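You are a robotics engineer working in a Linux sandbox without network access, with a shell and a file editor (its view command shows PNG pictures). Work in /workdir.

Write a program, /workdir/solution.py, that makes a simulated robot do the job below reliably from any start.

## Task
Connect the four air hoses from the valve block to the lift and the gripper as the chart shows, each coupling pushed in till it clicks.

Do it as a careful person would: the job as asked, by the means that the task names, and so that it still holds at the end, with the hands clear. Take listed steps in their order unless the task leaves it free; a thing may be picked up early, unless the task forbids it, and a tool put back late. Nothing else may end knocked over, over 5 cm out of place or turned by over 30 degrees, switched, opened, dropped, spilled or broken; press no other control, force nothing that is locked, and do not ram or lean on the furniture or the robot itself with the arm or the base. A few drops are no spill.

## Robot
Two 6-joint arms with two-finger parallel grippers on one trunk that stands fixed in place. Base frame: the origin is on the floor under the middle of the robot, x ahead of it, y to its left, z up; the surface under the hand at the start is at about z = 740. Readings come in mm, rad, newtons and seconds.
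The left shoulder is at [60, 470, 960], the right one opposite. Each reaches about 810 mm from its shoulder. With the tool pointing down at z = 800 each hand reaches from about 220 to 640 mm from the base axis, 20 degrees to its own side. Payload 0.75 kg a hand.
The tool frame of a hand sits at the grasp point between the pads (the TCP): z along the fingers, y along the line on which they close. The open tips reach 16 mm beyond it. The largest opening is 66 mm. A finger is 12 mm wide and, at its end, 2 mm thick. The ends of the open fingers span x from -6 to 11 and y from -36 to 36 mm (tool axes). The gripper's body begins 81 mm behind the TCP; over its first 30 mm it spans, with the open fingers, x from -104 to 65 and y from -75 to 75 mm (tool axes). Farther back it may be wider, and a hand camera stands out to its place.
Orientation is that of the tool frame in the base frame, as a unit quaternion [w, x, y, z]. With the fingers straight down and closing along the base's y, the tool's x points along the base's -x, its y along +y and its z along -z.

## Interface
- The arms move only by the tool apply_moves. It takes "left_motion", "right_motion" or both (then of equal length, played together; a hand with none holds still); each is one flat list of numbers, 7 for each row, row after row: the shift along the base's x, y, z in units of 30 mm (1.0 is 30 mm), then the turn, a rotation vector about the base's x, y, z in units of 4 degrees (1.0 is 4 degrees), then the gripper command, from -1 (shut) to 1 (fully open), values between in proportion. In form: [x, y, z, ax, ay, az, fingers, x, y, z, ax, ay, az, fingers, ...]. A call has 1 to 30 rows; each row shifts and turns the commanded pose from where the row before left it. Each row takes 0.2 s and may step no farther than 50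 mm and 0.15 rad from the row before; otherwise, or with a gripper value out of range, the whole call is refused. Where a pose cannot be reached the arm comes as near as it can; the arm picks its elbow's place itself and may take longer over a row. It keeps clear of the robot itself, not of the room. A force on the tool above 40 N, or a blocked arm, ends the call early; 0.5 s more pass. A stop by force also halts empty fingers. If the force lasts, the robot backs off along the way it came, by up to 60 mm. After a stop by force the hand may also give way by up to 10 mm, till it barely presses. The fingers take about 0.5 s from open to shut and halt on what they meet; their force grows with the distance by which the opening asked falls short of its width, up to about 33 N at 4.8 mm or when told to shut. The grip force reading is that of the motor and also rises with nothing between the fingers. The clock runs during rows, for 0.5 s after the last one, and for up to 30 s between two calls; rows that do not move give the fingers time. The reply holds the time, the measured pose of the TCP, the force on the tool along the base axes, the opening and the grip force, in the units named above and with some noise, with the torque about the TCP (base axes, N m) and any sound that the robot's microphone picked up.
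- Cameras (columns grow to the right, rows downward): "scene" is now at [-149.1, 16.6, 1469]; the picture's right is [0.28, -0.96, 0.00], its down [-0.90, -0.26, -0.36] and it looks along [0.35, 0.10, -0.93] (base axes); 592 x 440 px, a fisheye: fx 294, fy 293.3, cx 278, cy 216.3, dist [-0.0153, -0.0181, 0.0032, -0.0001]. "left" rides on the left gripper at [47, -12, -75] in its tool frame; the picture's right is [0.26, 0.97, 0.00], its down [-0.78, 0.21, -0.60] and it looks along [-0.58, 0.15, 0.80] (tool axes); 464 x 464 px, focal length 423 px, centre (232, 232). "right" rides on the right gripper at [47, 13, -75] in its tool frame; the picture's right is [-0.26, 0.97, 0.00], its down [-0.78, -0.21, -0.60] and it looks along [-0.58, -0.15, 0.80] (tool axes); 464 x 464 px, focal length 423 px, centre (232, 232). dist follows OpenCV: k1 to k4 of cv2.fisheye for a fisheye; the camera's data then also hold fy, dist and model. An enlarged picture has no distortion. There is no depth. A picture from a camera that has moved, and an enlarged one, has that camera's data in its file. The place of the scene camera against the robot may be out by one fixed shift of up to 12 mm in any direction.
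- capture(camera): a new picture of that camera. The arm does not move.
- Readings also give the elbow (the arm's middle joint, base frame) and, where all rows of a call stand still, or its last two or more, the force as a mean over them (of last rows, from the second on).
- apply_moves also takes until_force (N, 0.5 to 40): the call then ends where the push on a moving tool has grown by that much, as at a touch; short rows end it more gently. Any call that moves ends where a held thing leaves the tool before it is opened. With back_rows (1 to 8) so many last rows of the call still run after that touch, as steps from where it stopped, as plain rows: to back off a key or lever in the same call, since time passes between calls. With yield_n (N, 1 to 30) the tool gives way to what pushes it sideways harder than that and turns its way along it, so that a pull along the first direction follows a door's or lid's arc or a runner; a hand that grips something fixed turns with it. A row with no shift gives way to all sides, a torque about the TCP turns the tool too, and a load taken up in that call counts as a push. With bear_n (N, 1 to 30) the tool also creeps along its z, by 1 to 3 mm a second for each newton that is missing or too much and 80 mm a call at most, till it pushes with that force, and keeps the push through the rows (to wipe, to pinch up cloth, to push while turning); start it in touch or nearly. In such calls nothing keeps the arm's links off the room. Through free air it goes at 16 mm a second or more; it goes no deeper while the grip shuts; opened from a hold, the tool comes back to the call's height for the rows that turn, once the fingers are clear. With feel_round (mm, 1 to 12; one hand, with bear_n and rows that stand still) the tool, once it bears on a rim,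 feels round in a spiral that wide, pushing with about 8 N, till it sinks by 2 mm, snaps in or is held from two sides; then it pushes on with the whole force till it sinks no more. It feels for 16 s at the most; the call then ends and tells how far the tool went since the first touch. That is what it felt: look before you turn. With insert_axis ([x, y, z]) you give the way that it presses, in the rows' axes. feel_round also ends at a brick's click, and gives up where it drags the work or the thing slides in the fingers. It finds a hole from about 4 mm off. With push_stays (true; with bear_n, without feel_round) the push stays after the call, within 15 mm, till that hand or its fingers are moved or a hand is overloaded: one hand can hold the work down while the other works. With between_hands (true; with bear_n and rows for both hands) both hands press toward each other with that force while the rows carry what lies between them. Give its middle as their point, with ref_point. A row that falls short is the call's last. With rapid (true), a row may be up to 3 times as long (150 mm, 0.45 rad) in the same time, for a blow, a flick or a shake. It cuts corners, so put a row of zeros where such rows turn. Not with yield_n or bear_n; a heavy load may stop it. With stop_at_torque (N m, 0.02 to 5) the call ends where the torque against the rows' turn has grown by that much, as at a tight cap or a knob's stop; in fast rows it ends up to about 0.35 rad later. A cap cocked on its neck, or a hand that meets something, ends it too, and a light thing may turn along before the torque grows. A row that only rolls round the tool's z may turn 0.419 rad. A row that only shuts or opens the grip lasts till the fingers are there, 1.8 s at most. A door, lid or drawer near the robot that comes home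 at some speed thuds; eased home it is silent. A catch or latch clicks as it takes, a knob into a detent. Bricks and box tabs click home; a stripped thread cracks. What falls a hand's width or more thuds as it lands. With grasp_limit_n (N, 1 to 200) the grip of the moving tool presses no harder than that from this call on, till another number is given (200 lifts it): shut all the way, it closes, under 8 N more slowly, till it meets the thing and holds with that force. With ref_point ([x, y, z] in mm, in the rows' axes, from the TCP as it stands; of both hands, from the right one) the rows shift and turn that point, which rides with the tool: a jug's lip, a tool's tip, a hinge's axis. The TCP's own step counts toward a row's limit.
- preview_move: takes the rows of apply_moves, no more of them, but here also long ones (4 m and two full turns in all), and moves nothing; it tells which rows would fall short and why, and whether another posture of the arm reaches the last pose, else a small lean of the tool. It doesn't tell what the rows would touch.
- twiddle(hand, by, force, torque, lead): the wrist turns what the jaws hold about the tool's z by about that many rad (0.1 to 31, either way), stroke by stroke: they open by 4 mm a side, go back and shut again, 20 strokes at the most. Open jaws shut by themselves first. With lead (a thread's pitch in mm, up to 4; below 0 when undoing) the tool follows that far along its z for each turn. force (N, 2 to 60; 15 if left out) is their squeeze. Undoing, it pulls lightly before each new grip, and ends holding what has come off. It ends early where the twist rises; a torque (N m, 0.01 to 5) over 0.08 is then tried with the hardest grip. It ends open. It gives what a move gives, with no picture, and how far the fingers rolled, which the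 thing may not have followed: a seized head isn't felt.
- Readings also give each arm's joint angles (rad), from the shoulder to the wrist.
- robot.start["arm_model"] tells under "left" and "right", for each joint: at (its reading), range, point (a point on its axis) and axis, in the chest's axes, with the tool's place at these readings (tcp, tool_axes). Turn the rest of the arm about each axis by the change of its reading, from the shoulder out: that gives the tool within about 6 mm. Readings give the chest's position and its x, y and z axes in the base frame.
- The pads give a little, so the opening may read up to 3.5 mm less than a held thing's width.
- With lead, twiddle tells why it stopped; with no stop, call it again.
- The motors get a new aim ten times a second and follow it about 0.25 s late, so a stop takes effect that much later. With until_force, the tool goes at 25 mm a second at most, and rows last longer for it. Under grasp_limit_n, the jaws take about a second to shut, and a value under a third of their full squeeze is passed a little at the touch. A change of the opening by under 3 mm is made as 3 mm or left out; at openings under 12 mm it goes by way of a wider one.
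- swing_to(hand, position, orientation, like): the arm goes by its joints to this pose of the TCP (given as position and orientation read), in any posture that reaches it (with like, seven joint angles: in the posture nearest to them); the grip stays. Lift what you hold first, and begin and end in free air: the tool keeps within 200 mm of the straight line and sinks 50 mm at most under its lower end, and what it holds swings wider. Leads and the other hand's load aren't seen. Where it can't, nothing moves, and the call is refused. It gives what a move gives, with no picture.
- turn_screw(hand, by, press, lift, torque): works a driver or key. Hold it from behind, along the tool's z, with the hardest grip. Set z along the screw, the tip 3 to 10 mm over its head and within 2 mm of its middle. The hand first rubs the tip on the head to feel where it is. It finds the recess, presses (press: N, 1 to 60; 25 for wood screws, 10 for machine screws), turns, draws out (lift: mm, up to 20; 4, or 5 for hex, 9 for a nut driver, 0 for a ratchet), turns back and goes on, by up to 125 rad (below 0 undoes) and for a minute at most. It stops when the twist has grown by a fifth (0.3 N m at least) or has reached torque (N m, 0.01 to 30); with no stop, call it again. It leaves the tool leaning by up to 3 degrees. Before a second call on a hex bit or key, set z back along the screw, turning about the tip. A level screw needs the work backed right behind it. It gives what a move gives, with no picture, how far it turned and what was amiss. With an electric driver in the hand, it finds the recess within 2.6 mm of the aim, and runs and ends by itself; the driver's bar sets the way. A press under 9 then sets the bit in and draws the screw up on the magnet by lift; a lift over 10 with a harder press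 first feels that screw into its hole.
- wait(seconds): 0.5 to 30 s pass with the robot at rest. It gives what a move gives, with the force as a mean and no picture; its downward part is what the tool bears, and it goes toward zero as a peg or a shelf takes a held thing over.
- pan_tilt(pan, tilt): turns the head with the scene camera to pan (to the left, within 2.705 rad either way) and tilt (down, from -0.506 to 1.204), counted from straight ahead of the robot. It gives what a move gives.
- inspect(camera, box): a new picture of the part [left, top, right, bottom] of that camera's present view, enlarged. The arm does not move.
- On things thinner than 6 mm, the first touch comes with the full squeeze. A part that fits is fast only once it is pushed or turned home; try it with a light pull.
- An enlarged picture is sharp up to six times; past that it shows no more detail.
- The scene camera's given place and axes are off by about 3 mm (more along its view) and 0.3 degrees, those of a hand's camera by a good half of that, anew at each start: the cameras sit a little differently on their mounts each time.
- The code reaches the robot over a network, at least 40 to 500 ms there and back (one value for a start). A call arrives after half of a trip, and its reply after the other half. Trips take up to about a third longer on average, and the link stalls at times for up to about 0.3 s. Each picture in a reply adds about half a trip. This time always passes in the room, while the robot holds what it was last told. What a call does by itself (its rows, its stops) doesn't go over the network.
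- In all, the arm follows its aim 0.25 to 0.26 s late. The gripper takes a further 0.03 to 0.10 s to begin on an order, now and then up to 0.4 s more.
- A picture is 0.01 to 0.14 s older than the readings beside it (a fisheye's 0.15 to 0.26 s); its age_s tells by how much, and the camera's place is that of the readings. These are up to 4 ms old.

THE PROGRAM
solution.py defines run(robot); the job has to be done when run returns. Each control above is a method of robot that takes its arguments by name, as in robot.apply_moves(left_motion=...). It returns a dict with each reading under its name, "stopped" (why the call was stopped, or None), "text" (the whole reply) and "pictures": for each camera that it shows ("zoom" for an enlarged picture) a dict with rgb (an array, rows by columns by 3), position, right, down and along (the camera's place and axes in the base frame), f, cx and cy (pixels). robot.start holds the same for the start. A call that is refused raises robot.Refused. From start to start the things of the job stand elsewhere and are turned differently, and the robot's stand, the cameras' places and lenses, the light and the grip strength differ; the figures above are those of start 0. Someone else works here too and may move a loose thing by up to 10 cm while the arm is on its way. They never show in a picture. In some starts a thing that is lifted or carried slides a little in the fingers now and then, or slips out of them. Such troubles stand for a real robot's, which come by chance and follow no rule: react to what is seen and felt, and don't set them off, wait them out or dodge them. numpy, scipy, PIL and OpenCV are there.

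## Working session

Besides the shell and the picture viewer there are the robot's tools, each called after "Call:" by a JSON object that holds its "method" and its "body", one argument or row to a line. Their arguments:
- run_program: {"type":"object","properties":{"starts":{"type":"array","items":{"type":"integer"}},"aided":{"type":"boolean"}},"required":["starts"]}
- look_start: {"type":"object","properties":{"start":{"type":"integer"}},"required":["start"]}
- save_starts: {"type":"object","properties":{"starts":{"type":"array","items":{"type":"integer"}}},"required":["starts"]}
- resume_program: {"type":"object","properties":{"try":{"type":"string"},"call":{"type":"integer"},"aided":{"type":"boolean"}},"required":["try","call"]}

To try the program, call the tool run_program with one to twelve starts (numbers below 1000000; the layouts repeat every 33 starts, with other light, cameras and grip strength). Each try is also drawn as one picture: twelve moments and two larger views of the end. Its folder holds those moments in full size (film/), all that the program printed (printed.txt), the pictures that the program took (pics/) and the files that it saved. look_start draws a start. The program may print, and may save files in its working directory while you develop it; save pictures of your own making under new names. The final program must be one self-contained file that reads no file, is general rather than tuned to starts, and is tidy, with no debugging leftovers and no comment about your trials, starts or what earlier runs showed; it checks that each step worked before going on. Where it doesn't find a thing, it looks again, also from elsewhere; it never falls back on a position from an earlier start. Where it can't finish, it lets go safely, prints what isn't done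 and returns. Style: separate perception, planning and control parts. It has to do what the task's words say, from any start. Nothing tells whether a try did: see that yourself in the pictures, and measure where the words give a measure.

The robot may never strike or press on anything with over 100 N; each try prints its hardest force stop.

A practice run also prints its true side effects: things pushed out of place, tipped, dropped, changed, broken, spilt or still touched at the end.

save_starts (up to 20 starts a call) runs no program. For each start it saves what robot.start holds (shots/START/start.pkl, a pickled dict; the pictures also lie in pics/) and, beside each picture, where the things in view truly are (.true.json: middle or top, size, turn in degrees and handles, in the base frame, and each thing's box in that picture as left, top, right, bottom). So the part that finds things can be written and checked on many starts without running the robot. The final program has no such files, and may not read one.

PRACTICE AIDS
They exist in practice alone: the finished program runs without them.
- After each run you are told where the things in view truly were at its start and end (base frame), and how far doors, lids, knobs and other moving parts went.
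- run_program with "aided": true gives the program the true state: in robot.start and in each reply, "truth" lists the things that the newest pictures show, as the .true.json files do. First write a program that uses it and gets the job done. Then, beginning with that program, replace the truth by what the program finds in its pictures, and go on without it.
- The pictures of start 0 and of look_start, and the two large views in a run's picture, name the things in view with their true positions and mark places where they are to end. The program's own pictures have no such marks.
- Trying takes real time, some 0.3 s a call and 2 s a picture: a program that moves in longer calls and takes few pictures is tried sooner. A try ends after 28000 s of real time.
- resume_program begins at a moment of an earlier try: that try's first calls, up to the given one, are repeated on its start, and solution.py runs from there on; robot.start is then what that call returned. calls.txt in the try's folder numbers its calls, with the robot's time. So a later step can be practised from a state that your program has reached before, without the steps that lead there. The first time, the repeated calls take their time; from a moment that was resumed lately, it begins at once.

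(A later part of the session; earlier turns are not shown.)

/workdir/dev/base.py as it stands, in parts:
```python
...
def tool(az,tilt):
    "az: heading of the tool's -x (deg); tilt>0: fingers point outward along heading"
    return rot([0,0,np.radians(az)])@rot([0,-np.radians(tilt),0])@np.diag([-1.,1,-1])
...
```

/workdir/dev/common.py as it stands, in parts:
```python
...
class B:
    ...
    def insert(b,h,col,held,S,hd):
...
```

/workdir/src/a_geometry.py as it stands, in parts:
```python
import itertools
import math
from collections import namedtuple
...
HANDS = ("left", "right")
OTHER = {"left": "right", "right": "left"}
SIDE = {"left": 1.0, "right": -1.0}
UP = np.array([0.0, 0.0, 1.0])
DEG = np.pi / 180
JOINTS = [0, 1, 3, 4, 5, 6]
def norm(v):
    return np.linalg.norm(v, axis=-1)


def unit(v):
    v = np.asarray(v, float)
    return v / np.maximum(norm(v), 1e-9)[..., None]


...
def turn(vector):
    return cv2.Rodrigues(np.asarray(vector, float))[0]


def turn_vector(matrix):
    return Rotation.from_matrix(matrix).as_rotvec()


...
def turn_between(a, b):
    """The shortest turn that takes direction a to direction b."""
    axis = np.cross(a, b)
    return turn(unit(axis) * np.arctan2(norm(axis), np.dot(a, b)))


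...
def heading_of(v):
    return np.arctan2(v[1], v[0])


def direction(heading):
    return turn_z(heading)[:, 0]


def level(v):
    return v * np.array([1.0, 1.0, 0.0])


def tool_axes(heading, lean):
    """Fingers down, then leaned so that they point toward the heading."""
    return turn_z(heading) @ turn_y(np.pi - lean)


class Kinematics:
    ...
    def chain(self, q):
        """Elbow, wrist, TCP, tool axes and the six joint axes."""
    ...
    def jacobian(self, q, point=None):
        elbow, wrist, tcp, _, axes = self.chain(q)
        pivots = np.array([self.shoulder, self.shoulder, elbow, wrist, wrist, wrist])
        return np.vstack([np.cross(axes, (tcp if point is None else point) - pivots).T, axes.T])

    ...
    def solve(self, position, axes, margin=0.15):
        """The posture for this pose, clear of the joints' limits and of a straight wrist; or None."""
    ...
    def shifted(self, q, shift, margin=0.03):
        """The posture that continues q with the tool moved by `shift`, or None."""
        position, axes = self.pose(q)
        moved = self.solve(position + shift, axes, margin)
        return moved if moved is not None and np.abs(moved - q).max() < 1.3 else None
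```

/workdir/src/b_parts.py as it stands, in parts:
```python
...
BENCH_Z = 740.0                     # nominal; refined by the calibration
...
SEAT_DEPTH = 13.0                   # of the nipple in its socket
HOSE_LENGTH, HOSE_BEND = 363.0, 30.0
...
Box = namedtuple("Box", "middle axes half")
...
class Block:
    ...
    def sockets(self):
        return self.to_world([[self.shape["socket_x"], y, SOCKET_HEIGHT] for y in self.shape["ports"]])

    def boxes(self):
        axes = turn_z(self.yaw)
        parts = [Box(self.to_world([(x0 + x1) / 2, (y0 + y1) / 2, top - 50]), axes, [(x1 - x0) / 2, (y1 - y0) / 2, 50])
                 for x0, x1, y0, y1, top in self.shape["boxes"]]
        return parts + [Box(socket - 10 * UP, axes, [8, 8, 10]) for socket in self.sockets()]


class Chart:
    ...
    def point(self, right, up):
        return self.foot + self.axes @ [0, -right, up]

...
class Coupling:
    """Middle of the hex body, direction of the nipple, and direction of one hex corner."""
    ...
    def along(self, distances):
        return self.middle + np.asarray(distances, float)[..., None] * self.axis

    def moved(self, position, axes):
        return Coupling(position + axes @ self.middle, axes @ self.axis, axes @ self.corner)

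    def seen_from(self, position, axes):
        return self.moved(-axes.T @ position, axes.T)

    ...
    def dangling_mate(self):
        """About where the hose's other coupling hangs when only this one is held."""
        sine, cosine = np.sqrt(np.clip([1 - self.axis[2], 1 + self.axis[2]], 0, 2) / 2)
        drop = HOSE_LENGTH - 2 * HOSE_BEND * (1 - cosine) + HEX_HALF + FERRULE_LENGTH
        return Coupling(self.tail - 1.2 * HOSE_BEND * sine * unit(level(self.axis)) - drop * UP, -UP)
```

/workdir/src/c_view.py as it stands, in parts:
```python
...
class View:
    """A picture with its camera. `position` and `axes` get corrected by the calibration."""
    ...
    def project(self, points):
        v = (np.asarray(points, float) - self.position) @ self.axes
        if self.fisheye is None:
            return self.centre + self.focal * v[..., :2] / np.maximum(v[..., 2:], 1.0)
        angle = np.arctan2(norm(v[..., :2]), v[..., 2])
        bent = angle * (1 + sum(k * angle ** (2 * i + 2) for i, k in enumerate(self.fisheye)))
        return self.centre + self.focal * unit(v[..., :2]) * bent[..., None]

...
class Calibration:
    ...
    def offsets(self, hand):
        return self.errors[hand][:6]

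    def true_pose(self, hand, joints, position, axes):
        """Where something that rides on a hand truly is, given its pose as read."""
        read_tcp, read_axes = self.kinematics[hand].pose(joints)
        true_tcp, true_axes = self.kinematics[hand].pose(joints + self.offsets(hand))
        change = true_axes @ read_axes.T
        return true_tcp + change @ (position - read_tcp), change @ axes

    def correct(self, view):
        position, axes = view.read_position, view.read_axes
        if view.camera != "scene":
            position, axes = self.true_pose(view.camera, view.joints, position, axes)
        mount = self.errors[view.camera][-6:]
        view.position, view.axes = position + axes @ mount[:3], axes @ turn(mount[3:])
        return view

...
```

```bash
cd /workdir; mkdir -p old/v1; cp src/*.py old/v1/; cat > src/e_plan.py <<'E'


# ======================================================================================
# Planning: obstacles
# ======================================================================================

ROBOT_STAND = Box(np.array([-120.0, 0.0, 533.0]), np.eye(3), [300, 700, 300])
FINGERTIP = np.array([4.5, 0.0, 16.0])
TRAVEL_HEIGHT = 190.0               # of the TCP over the bench, clear of plugged hoses
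HOVER_HEIGHT = 110.0                # of a nipple over its socket
TETHER = HOSE_LENGTH - 60           # the farthest that a hose's two ends are carried apart
RELEASE_OPENING = 26.0
PLUG_TILTS = np.array([35, 28, 21]) * DEG
OTHER_TILTS = np.array([45, 10, -10, -30]) * DEG
HOPELESS = 100.0                    # the cost of what can't be done


class Setback(Exception):
    """A step didn't work; the job goes on from whatever state that left."""


def shortfall(value, wanted):
    return max(0.0, 1 - value / wanted)


@functools.lru_cache(None)
def hand_spheres(hand, opening):
    """Spheres (x, y, z, radius) that enclose a hand, in the tool's frame."""
    finger = [((1, 8), 2, 13, 3), ((-2, 8), 4.5, 5, 4.5), ((-4, 9), 7.5, -5, 7), ((-8, 10), 11, -18, 9),
              ((-12, 14), 15, -33, 11), ((-17, 1, 19), 18, -50, 12)]
    side = SIDE[hand]
    return np.array([(x, s * (opening / 2 + y), z, r) for xs, y, z, r in finger for x in xs for s in (1, -1)]
                    + [(x, y, -85, 19) for x in (-13, 13) for y in range(-60, 61, 30)]
                    + [(52, -12 * side, -80, 15), (-92, 10 * side, -113, 22), (-62, 8 * side, -118, 22),
                       (0, 0, -125, 34), (0, 0, -160, 36), (0, 0, -200, 40)], float)


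def spheres_apart(a, b):
    return (norm(a[..., :, None, :3] - b[..., None, :, :3]) - a[..., :, None, 3] - b[..., None, :, 3]).min(axis=(-1, -2))


class Room:
    """Boxes that the arms keep off."""

    def __init__(self, boxes):
        self.boxes = boxes
        self.middles, self.axes, self.halves = (np.array(part, float) for part in zip(*boxes))

    @classmethod
    def around(cls, bench, things=()):
        return cls([ROBOT_STAND, Box(np.array([0, 0, bench - 502]), np.eye(3), [2000, 2000, 500]), *things])

    def with_couplings_in(self, sockets):
        return Room(self.boxes + [Box(socket + 28 * UP, np.eye(3), [8, 8, 28]) for socket in sockets])

    def distance(self, points):
        beyond = np.abs(np.einsum("...bi,bij->...bj", points[..., None, :] - self.middles, self.axes)) - self.halves
        return (norm(np.maximum(beyond, 0)) + np.minimum(beyond.max(axis=-1), 0)).min(axis=-1)

    def gaps(self, spheres):
        return self.distance(spheres[..., :3]) - spheres[..., 3]

    def ease(self, spheres):
        """The smallest gap in radii, so that fingertips may come closer than the wrist."""
        return np.min(self.gaps(spheres) / spheres[..., 3])


# ======================================================================================
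# Planning: grasps, insertions and routes
# ======================================================================================

class Grasp(namedtuple("Grasp", "hand inward tilt flip opening cost", defaults=(1, 32, 0))):
    """The fingers cross the hex body in direction `inward`, leaning toward the nipple by `tilt`."""

    def pose(self, coupling):
        axis, sine, cosine = coupling.axis, math.sin(self.tilt), math.cos(self.tilt)
        inward = unit(self.inward - axis * (axis @ self.inward))
        z, x = cosine * inward + sine * axis, self.flip * (cosine * axis - sine * inward)
        axes = np.array([x, np.cross(z, x), z]).T
        return coupling.along(1 + 4 * sine) + (6 - 5.5 * abs(sine)) * inward - axes @ FINGERTIP, axes

    def approach(self, coupling):
        return unit(self.inward + self.pose(coupling)[1][:, 2])


def ideal_hold(tilt):
    """A coupling in the tool's frame after a grasp that went as planned."""
    coupling = Coupling(np.zeros(3), direction(0))
    return coupling.seen_from(*Grasp(None, -UP, tilt).pose(coupling))


def upright_pose(held, heading, tip):
    """The tool's pose that stands the held coupling upright with its nipple at `tip`."""
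    axes = tool_axes(heading, 55 * DEG)
    axes = turn_between(axes @ held.axis, -UP) @ axes
    return tip - axes @ held.tip, axes


class Planner:
    """Chooses postures and paths; it moves nothing."""

    BULGES = [np.array([swing, -back, fold, 0, 0, 0]) for swing, back, fold in
              [(0, 0, 0), (0, 0.15, 0), (0, 0.3, 0.3), (0, 0.3, 0), (0, -0.2, -0.4), (0.25, 0.1, 0), (-0.25, 0.1, 0),
               (0, 0.5, 0), (0, 0.6, 0.5), (0, 0.3, -0.3)]]

    def __init__(self, kinematics, mounts):
        self.kinematics, self.mounts = kinematics, mounts
        self.bench, self.room = BENCH_Z, Room.around(BENCH_Z + 100)

    def spheres(self, hand, q, opening=12, held=None):
        elbow, wrist, tcp, axes, _ = self.kinematics[hand].chain(q)
        local = hand_spheres(hand, round(opening))
        if held is not None:
            local = np.vstack([local, [*held.along(20), 9]])
        forearm = np.c_[np.linspace(wrist, elbow, 7)[1:], np.full(6, 35)]
        return np.vstack([np.c_[tcp + local[:, :3] @ axes.T, local[:, 3]], forearm])

    def line(self, hand, q, shift):
        """Postures from q on along a straight line, as far as the arm can follow it."""
        path, count = [q], int(norm(shift) / 10) + 1
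        while len(path) <= count and (q := self.kinematics[hand].shifted(q, shift / count)) is not None:
            path.append(q)
        return path

    def way_out(self, hand, q, shift=np.zeros(3)):
        """Postures that first move the tool by `shift` and then straight up to the height for travel."""
        path = self.line(hand, q, shift)
        rise = self.bench + TRAVEL_HEIGHT - self.kinematics[hand].pose(path[-1])[0][2]
        return path + self.line(hand, path[-1], max(rise, 0) * UP)[1:]

    def parked(self, hand):
        side = SIDE[hand]
        return self.kinematics[hand].solve(np.array([300, 520 * side, 1020]), tool_axes(-70 * DEG * side, 10 * DEG))

    def viewpoints(self, hand, target, distance, attitudes):
        """Postures that show the target to a hand's camera, each from a new direction.

        An attitude is the tool's heading, from the arm's own direction outward, and its lean, in degrees."""
        kinematics, (place, mount) = self.kinematics[hand], self.mounts[hand]
        sights = []
        for swing, lean in attitudes:
            axes = tool_axes(heading_of(target - kinematics.shoulder) + SIDE[hand] * swing * DEG, lean * DEG)
            sight = axes @ mount @ unit([0, -0.08, 1])
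            q = kinematics.solve(target - distance * sight - axes @ place, axes)
            if q is None or any(sight @ earlier > np.cos(22 * DEG) for earlier in sights):
                continue
            spheres = self.spheres(hand, q, 66)
            in_view = self.room.distance(target - np.arange(60, distance, 10)[:, None] * sight).min() > 4
            if in_view and self.room.gaps(spheres).min() > 30 and spheres[:, 2].min() > self.bench + 130:
                sights.append(sight)
                yield q

    def insertion(self, hand, held, socket, room):
        """(cost, heading) of the best way for this hand to push the held coupling into the socket."""
        kinematics, stand, best = self.kinematics[hand], Room([ROBOT_STAND]), (HOPELESS, None)
        if held is None or not 12 * DEG < np.arctan2(held.axis[2], held.axis[0]) < 50 * DEG:
            return best
        for swing in np.arange(-70, 71, 5) * DEG:
            heading = heading_of(socket - kinematics.shoulder) + swing
            position, axes = upright_pose(held, heading, socket - SEAT_DEPTH * UP)
            postures = [kinematics.solve(position + shift, axes, 0.05)
                        for shift in (0, -50 * axes[:, 2], 60 * UP, (HOVER_HEIGHT + SEAT_DEPTH) * UP)]
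            if any(q is None for q in postures) or np.ptp([q[3] for q in postures]) > 1.5:
                continue
            spheres = np.array([self.spheres(hand, q, RELEASE_OPENING) for q in postures])
            # The command for a push lies well below the hand, and the robot refuses one inside its stand.
            ease = min(room.ease(spheres), stand.ease(spheres[0] - [0, 0, 35, 0]))
            leeway = min(kinematics.leeway(q) for q in postures)
            if ease > 0.2:
                cost = abs(swing) + 6 * shortfall(ease, 1.2) ** 2 + 6 * shortfall(leeway, 0.35) ** 2
                best = min(best, (cost, heading))
        return best

    def pairing(self, holds, sockets):
        """The best share-out of the sockets, as (cost, hand, port, heading) for each, the easiest first.

        `holds` gives, for each hand, the ways in which it does or could hold a coupling."""
        def step(hand, port):
            room = self.room.with_couplings_in(socket for other, socket in sockets.items() if other != port)
            cost, heading = min((self.insertion(hand, held, sockets[port], room) for held in holds[hand]),
                                key=lambda option: option[0])
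            return cost, hand, port, heading

        plans = [sorted(map(step, hands, sockets)) for hands in itertools.permutations(holds, len(sockets))]
        return min(plans, key=lambda plan: sum(cost for cost, *_ in plan))

    def prospects(self, hands, sockets, other_holds):
        """What plugging would cost after a grasp, for each hand, tilt and flip."""
        costs = {key: 2 * HOPELESS for key in itertools.product(hands, [*PLUG_TILTS, *OTHER_TILTS], (1, -1))}
        for hand, (rank, tilt) in itertools.product(hands, enumerate(PLUG_TILTS)):
            holds = {hand: [ideal_hold(tilt)]} | ({OTHER[hand]: other_holds} if len(sockets) > 1 else {})
            costs[hand, tilt, 1] = 0.7 * rank + sum(cost for cost, *_ in self.pairing(holds, sockets))
        return costs

    def grasp(self, coupling, prospects, clutter=lambda points: 0.0, reserve=0.1):
        """The cheapest grasp on a coupling, or None. `clutter` tells how much other hose lies at some points."""
        best = None
        downward = np.cross(coupling.axis, Coupling(coupling.middle, coupling.axis).corner)
        for (hand, tilt, flip), prospect in sorted(prospects.items(), key=lambda item: item[1]):
            if best and best.cost <= prospect:
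                break
            kinematics = self.kinematics[hand]
            for roll, opening in itertools.product(np.arange(0, 360, 15) * DEG, (32, 22)):
                grasp = Grasp(hand, turn(roll * coupling.axis) @ downward, tilt, flip, opening)
                position, axes = grasp.pose(coupling)
                q = kinematics.solve(position, axes, reserve)
                before = None if q is None else kinematics.shifted(q, -45 * grasp.approach(coupling), reserve / 2)
                if before is None:
                    continue
                ease = self.room.ease(np.array([self.spheres(hand, posture, opening) for posture in (q, before)]))
                if ease < 0.3:
                    continue
                swept = [coupling.along(s) + side * y * axes[:, 1]
                         for s in (-6, 1, 8) for y in np.arange(9, opening / 2 + 4, 2) for side in (1, -1)]
                cost = (prospect + (opening < 30) * 2 + 6 * shortfall(ease, 1.0) ** 2 + clutter(np.array(swept))
                        + 5 * shortfall(min(kinematics.leeway(q), kinematics.leeway(before)), 0.35) ** 2
                        + norm(position - kinematics.shoulder) / 200 + 0.5 * q[4])
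                if best is None or cost < best.cost:
                    best = grasp._replace(cost=cost)
        return best

    def dangling(self, hand, held, place):
        """The posture that lets the hose's free end hang at this place, or as near to it as the arm reaches."""
        kinematics = self.kinematics[hand]
        outward = level(place - kinematics.shoulder)
        for share, lean in itertools.product((1, 0.9, 0.8, 0.7, 0.6, 0.5), (40, 48, 60, 75, 90)):
            axes = tool_axes(heading_of(outward), lean * DEG)
            hanging = held.moved(np.zeros(3), axes).dangling_mate().middle
            q = kinematics.solve(place - (1 - share) * outward - hanging, axes)
            if q is not None:
                return q
        raise Setback("no way to hold the hose up")

    def escort(self, hand, held, socket, busy):
        """The posture in which a hand keeps its end near a socket while the other arm takes the postures `busy`."""
        kinematics, options = self.kinematics[hand], []
        others = np.vstack([self.spheres(OTHER[hand], q) for q in busy])
        for swing, radius, lean in itertools.product((0, 25, -25, 50, -50), (220, 180, 140), (30, 10, 50)):
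            place = socket + radius * direction(heading_of(kinematics.shoulder - socket) + swing * DEG) + 185 * UP
            axes = tool_axes(heading_of(socket - place), lean * DEG)
            q = kinematics.solve(place - axes @ held.tail, axes)
            if q is not None:
                spheres = self.spheres(hand, q, held=held)
                room = min(spheres_apart(spheres, others), self.room.gaps(spheres).min(), 60)
                options.append((room - abs(swing) / 10 - abs(lean - 30) / 10 - abs(radius - 180) / 20, q))
        if not options or max(score for score, _ in options) < 10:
            raise Setback("no room for the second hand")
        return max(options, key=lambda option: option[0])[1]

    def laying(self, hand, held, anchor, prospects):
        """The posture that lays the held coupling on a free part of the bench within the hose's reach of `anchor`.

        With `prospects`, only where it can be taken up again in a grasp fit for plugging."""
        steps = np.arange(-240, 241, 30)
        spots = np.array([[anchor[0] + x, anchor[1] + y, self.bench + 10] for x in steps for y in steps
                          if 100 < math.hypot(x, y) < TETHER - 50 and anchor[0] + x > 320])
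        inward = unit(UP - held.axis * held.axis[2])
        in_tool = np.array([held.axis, inward, np.cross(held.axis, inward)])
        for spot in sorted(spots, key=lambda s: s[0] / 20 - min(self.room.distance(s + [0, 0, 60]), 65)
                           - min(Room(self.room.boxes[2:]).distance(s), 70)):
            for swing in (0, 40, -40, 80, -80, 120, -120):
                lying = Coupling(spot, direction(heading_of(spot - anchor) + swing * DEG))
                axes = np.array([lying.axis, -UP, np.cross(lying.axis, -UP)]).T @ in_tool
                q = self.kinematics[hand].solve(spot - axes @ held.middle, axes)
                if q is None or self.room.ease(self.spheres(hand, q, 32)) < 0.8:
                    continue
                again = prospects and self.grasp(lying, prospects, reserve=0.25)
                if not prospects or (again and again.cost < HOPELESS):
                    return q
        raise Setback("no free place to lay the hose down")

    def route(self, starts, goals, openings, holds, anchor=None):
        """Paths for the arms in `goals` that keep off the room and each other and don't stretch the hose.

        `anchor` is the hose's plugged end, if it has one."""
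        t = np.linspace(0, 1, 25)[:, None]

        @functools.lru_cache(None)
        def option(hand, index):
            kinematics = self.kinematics[hand]
            path = starts[hand] + t * (goals.get(hand, starts[hand]) - starts[hand])
            path = np.clip(path + (4 * t * (1 - t)) ** 0.7 * self.BULGES[index], kinematics.low, kinematics.high)
            path[1:-1, 2] = np.maximum(path[1:-1, 2], kinematics.crank + 0.22)
            spheres = np.array([self.spheres(hand, q, openings[hand], holds.get(hand)) for q in path])
            tails = [holds[hand].moved(*kinematics.pose(q)).tail for q in path] if hand in holds else None
            return path, spheres, self.room.gaps(spheres).min(axis=1), tails

        def lack(margins, wanted):
            return max(min(wanted, margins[0] - 2, margins[-1] - 2) - margins.min(), 0)

        def trouble(choice):
            (_, left, left_gaps, left_tails), (_, right, right_gaps, right_tails) = map(option, HANDS, choice)
            ends = [np.array(end) for end in (left_tails, right_tails, anchor) if end is not None]
            stretch = lack(TETHER + 10 - norm(ends[0] - ends[1]), 0) if len(ends) > 1 else 0
            return max(lack(left_gaps, 30), lack(right_gaps, 30), lack(spheres_apart(left, right), 35), stretch)

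        choices = sorted(itertools.product(*(range(len(self.BULGES) if hand in goals else 1) for hand in HANDS)), key=sum)
        best = next((choice for choice in choices if trouble(choice) == 0), None) or min(choices, key=trouble)
        if trouble(best) > 18:
            raise Setback("no clear way for the arms")
        return {hand: option(hand, index)[0] for hand, index in zip(HANDS, best) if hand in goals}
E
cat > src/f_arm.py <<'E'


# ======================================================================================
# Control: arms
# ======================================================================================

class Arm:
    """Readings and command of one arm. Postures are true ones, that is, with the calibration applied."""

    STIFFNESS = np.array([58.0, 280.0, 240.0, 57.0, 57.0, 57.0]) * 1000     # N mm for one rad

    def __init__(self, hand, calibration, reply):
        self.hand, self.calibration, self.kinematics = hand, calibration, calibration.kinematics[hand]
        self.reply = reply
        self.opening = float(self.read("finger_gap"))
        self.held = None                # the coupling between the fingers, in the tool's frame
        self.anchor()

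    def anchor(self):
        """Notes that the robot's command equals the measured pose, as it does after a stop."""
        self.command, self.commanded_pose, self.aim = self.read_joints(), self.read_pose(), self.read_joints()
        self.way, self.trim = np.zeros(6), np.zeros(6)

    def read(self, name):
        return np.array(self.reply[f"{self.hand}_{name}"], float)

    def read_pose(self):
        return self.read("position"), Rotation.from_quat(np.roll(self.read("orientation"), -1)).as_matrix()

    def read_joints(self):
        """The joint readings, refined with the more finely read pose of the tool."""
        q = self.read("joint angles")[JOINTS]
        return q + self.kinematics.step(q, *self.read_pose(), damping=150.0)

    def pose(self):
        return self.calibration.true_pose(self.hand, self.read_joints(), *self.read_pose())

    def posture(self):
        return self.read_joints() + self.calibration.offsets(self.hand)

    def goal(self):
        """The posture that the present command stands for."""
        return self.aim + self.calibration.offsets(self.hand)

    def coupling(self):
        return self.held.moved(*self.pose())

    def sag_and_slack(self, q):
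        """How far gravity bends each joint, and how far friction holds it back."""
        k = self.kinematics
        elbow, wrist, tcp, _, _ = k.chain(q)
        levers = np.diff([k.shoulder, elbow, wrist, tcp], axis=0) @ direction(q[0] * k.sign[0]) / [300, 300, 200]
        sag = np.r_[0, levers @ [15, 10.3, 5.5], levers @ [0, 10.9, 0.85], -0.039 * k.jacobian(q)[2, 3:5], 0]
        return sag / 1000, np.array([5.7, max(0.66 * abs(sag[1]), 4), 6.9, 2, 1.5, 4]) / 1000

    def command_for(self, q, way=None):
        """The command that brings the arm to posture q; `way` is the sense in which each joint gets there."""
        aim = q - self.calibration.offsets(self.hand)
        if way is None:
            way = np.where(np.abs(aim - self.aim) > 2e-4, np.sign(aim - self.aim), self.way)
        self.trim = np.where(way == self.way, self.trim, 0)
        self.aim, self.way = aim, way
        sag, slack = self.sag_and_slack(q)
        return np.clip(aim - sag + way * slack + self.trim, self.kinematics.low + 0.01, self.kinematics.high - 0.01)

    def way_toward(self, q, heading):
        """The sense in which each joint turns when the tool moves in this direction."""
        position, axes = self.kinematics.pose(q)
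        return np.where(self.kinematics.step(q, position + heading, axes) < 0, -1.0, 1.0)


class Driver:
    """All calls to the robot go through here."""

    def __init__(self, robot, calibration):
        self.robot, self.clicks = robot, 0
        self.arms = {hand: Arm(hand, calibration, robot.start) for hand in HANDS}

    def call(self, name, **arguments):
        try:
            reply = getattr(self.robot, name)(**arguments)
        except self.robot.Refused as refusal:
            raise Setback(f"{name} was refused: {refusal}") from refusal
        self.clicks += bool(re.search(r"heard:.*(snap|click)", reply.get("text") or ""))
        if "left_position" in reply:
            for arm in self.arms.values():
                arm.reply = reply
        return reply

    def take_over(self, hand):
        """Sets the robot's command to a known one, under which the arm stays where it is."""
        arm = self.arms[hand]
        command = arm.command_for(arm.posture(), np.zeros(6))
        position, axes = arm.kinematics.pose(command)
        self.call("swing_to", hand=hand, position=position.tolist(), like=np.insert(command, 2, 0).tolist(),
                  orientation=np.roll(Rotation.from_matrix(axes).as_quat(), 1).tolist())
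        arm.command, arm.commanded_pose = command, (position, axes)

    def rows(self, hand, commands):
        arm = self.arms[hand]
        poses = [arm.commanded_pose] + [arm.kinematics.pose(command) for command in commands]
        return np.array([[*(p1 - p0) / 30, *turn_vector(r1 @ r0.T) / (4 * DEG), np.clip(arm.opening / 33 - 1, -1, 1)]
                         for (p0, r0), (p1, r1) in zip(poses, poses[1:])])

    def send(self, commands):
        """Plays the joint commands of one or both hands, splitting steps that are too long for one row."""
        rows = np.array([self.rows(hand, joints) for hand, joints in commands.items()])
        parts = 1 + np.int32(np.maximum(norm(rows[..., :3]) / 1.5, norm(rows[..., 3:6]) / 1.9).max(axis=0))
        commands = {hand: np.vstack([np.linspace(a, b, count + 1)[1:] for a, b, count
                                     in zip([self.arms[hand].command, *joints], joints, parts)])
                    for hand, joints in commands.items()}
        for first in range(0, parts.sum(), 30):
            batch = {hand: joints[first:first + 30] for hand, joints in commands.items()}
            reply = self.call("apply_moves", **{f"{hand}_motion": self.rows(hand, joints).ravel().tolist()
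                                                for hand, joints in batch.items()})
            for hand, joints in batch.items():
                arm = self.arms[hand]
                arm.command, arm.commanded_pose = joints[-1], arm.kinematics.pose(joints[-1])
            if reply["stopped"] or "out of reach" in reply["text"]:
                for hand in batch:
                    self.arms[hand].anchor()
                raise Setback(reply["stopped"] or "a pose was out of reach")

    def follow(self, paths, speed=35.0):
        """Takes one or both arms along their paths, at up to `speed` mm a row, easing in and out."""
        def lengths(hand):
            poses = [self.arms[hand].kinematics.pose(q) for q in paths[hand]]
            return [max(norm(p1 - p0), 280 * norm(turn_vector(r1 @ r0.T)), 180 * np.abs(change).max(), 1e-3)
                    for (p0, r0), (p1, r1), change in zip(poses, poses[1:], np.diff(paths[hand], axis=0))]

        paths = {hand: np.array([self.arms[hand].goal(), *path]) for hand, path in paths.items()}
        covered = np.cumsum([0, *np.max([lengths(hand) for hand in paths], axis=0)])
        count = int(1.5 * covered[-1] / speed) + 3
        legs = math.ceil(count / 26)
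        t = np.linspace(0, 1, math.ceil(count / legs) + 1)[1:]
        for leg in range(legs):
            marks = (leg + np.r_[t * t * (3 - 2 * t), 1, 1]) / legs * covered[-1]
            self.send({hand: [self.arms[hand].command_for(np.array([np.interp(mark, covered, joint) for joint in path.T]))
                              for mark in marks] for hand, path in paths.items()})

    def settle(self, hand, q, heading, point, tolerance):
        """Brings a point of the tool to its place in posture q, each joint's slack taken up for a move on."""
        arm = self.arms[hand]
        position, axes = arm.kinematics.pose(q)
        way = arm.way_toward(q, heading)
        back = way * (2 * arm.sag_and_slack(q)[1] + 0.003)
        for _ in range(6):
            command = arm.command_for(q, way)
            self.send({hand: [command - back * share for share in (1, 1, 0.6, 0.3, 0.12, 0.04, 0, 0)]})
            here, turned = arm.pose()
            if norm(here + turned @ point - position - axes @ point) < tolerance:
                return
            arm.trim += 0.8 * arm.kinematics.step(arm.posture(), position, axes)

    def grip(self, hand, opening):
        """Sets the fingers and returns the opening that they reach."""
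        arm = self.arms[hand]
        arm.opening = opening
        self.send({hand: [arm.command] * 3})
        return float(arm.read("finger_gap"))

    def bear(self, hand, over, axes, force):
        """Pushes the held coupling down with this force (below zero: pulls), keeping its nipple over a point.

        The joints are springs, so a force is a command that lies beyond the pose. Returns the nipple's place."""
        arm = self.arms[hand]
        tip = np.r_[over[:2], arm.coupling().tip[2]]
        q = arm.posture()
        q = q + arm.kinematics.step(q, tip - axes @ arm.held.tip, axes)
        command = arm.command_for(q, np.sign(force) * arm.way_toward(q, -UP))
        command = command - force * arm.kinematics.jacobian(q, tip)[2] / arm.STIFFNESS
        self.send({hand: [(arm.command + command) / 2] + [command] * 3})
        return arm.coupling().tip


# ======================================================================================
# Control: cameras
# ======================================================================================

class Eyes:
    """Takes pictures and hands them over as calibrated views."""

    def __init__(self, driver, calibration, start):
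        self.driver, self.calibration = driver, calibration
        self.whole = {camera: View(camera, picture) for camera, picture in start["pictures"].items()}
        self.mounts = {}
        for hand, arm in driver.arms.items():
            position, axes = arm.read_pose()
            self.mounts[hand] = axes.T @ (self.whole[hand].read_position - position), axes.T @ self.whole[hand].read_axes

    def view(self, camera, picture):
        joints = self.driver.arms[camera].read_joints() if camera in HANDS else None
        return self.calibration.correct(View(camera, picture, joints))

    def picture(self, camera):
        return self.view(camera, self.driver.call("capture", camera=camera)["pictures"][camera])

    def turn_head(self, pan, tilt):
        self.driver.call("pan_tilt", pan=pan, tilt=tilt)
        self.driver.call("wait", seconds=0.5)
        self.whole["scene"] = self.picture("scene")

    def close_up(self, camera, point, width):
        """An enlarged picture of so many millimetres round a point."""
        whole = self.whole[camera]
        if camera in HANDS:
            arm, (place, mount) = self.driver.arms[camera], self.mounts[camera]
            position, axes = arm.read_pose()
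            whole.read_position, whole.read_axes, whole.joints = position + axes @ place, axes @ mount, arm.read_joints()
        self.calibration.correct(whole)
        half = min(width / 2 * whole.focal[0] / norm(point - whole.position), whole.size.min() / 2 - 1)
        middle = np.clip(whole.project(point), half + 0.5, whole.size - half - 0.5)
        reply = self.driver.call("inspect", camera=camera, box=np.r_[middle - half, middle + half].tolist())
        return self.view(camera, reply["pictures"]["zoom"])
E
sed -i 's/^import itertools$/import functools\nimport itertools/; s/^import math$/import math\nimport re/' src/a_geometry.py; head -8 src/a_geometry.py
```

```text
import functools
import itertools
import math
import re
from collections import namedtuple

import cv2
import numpy as np
```

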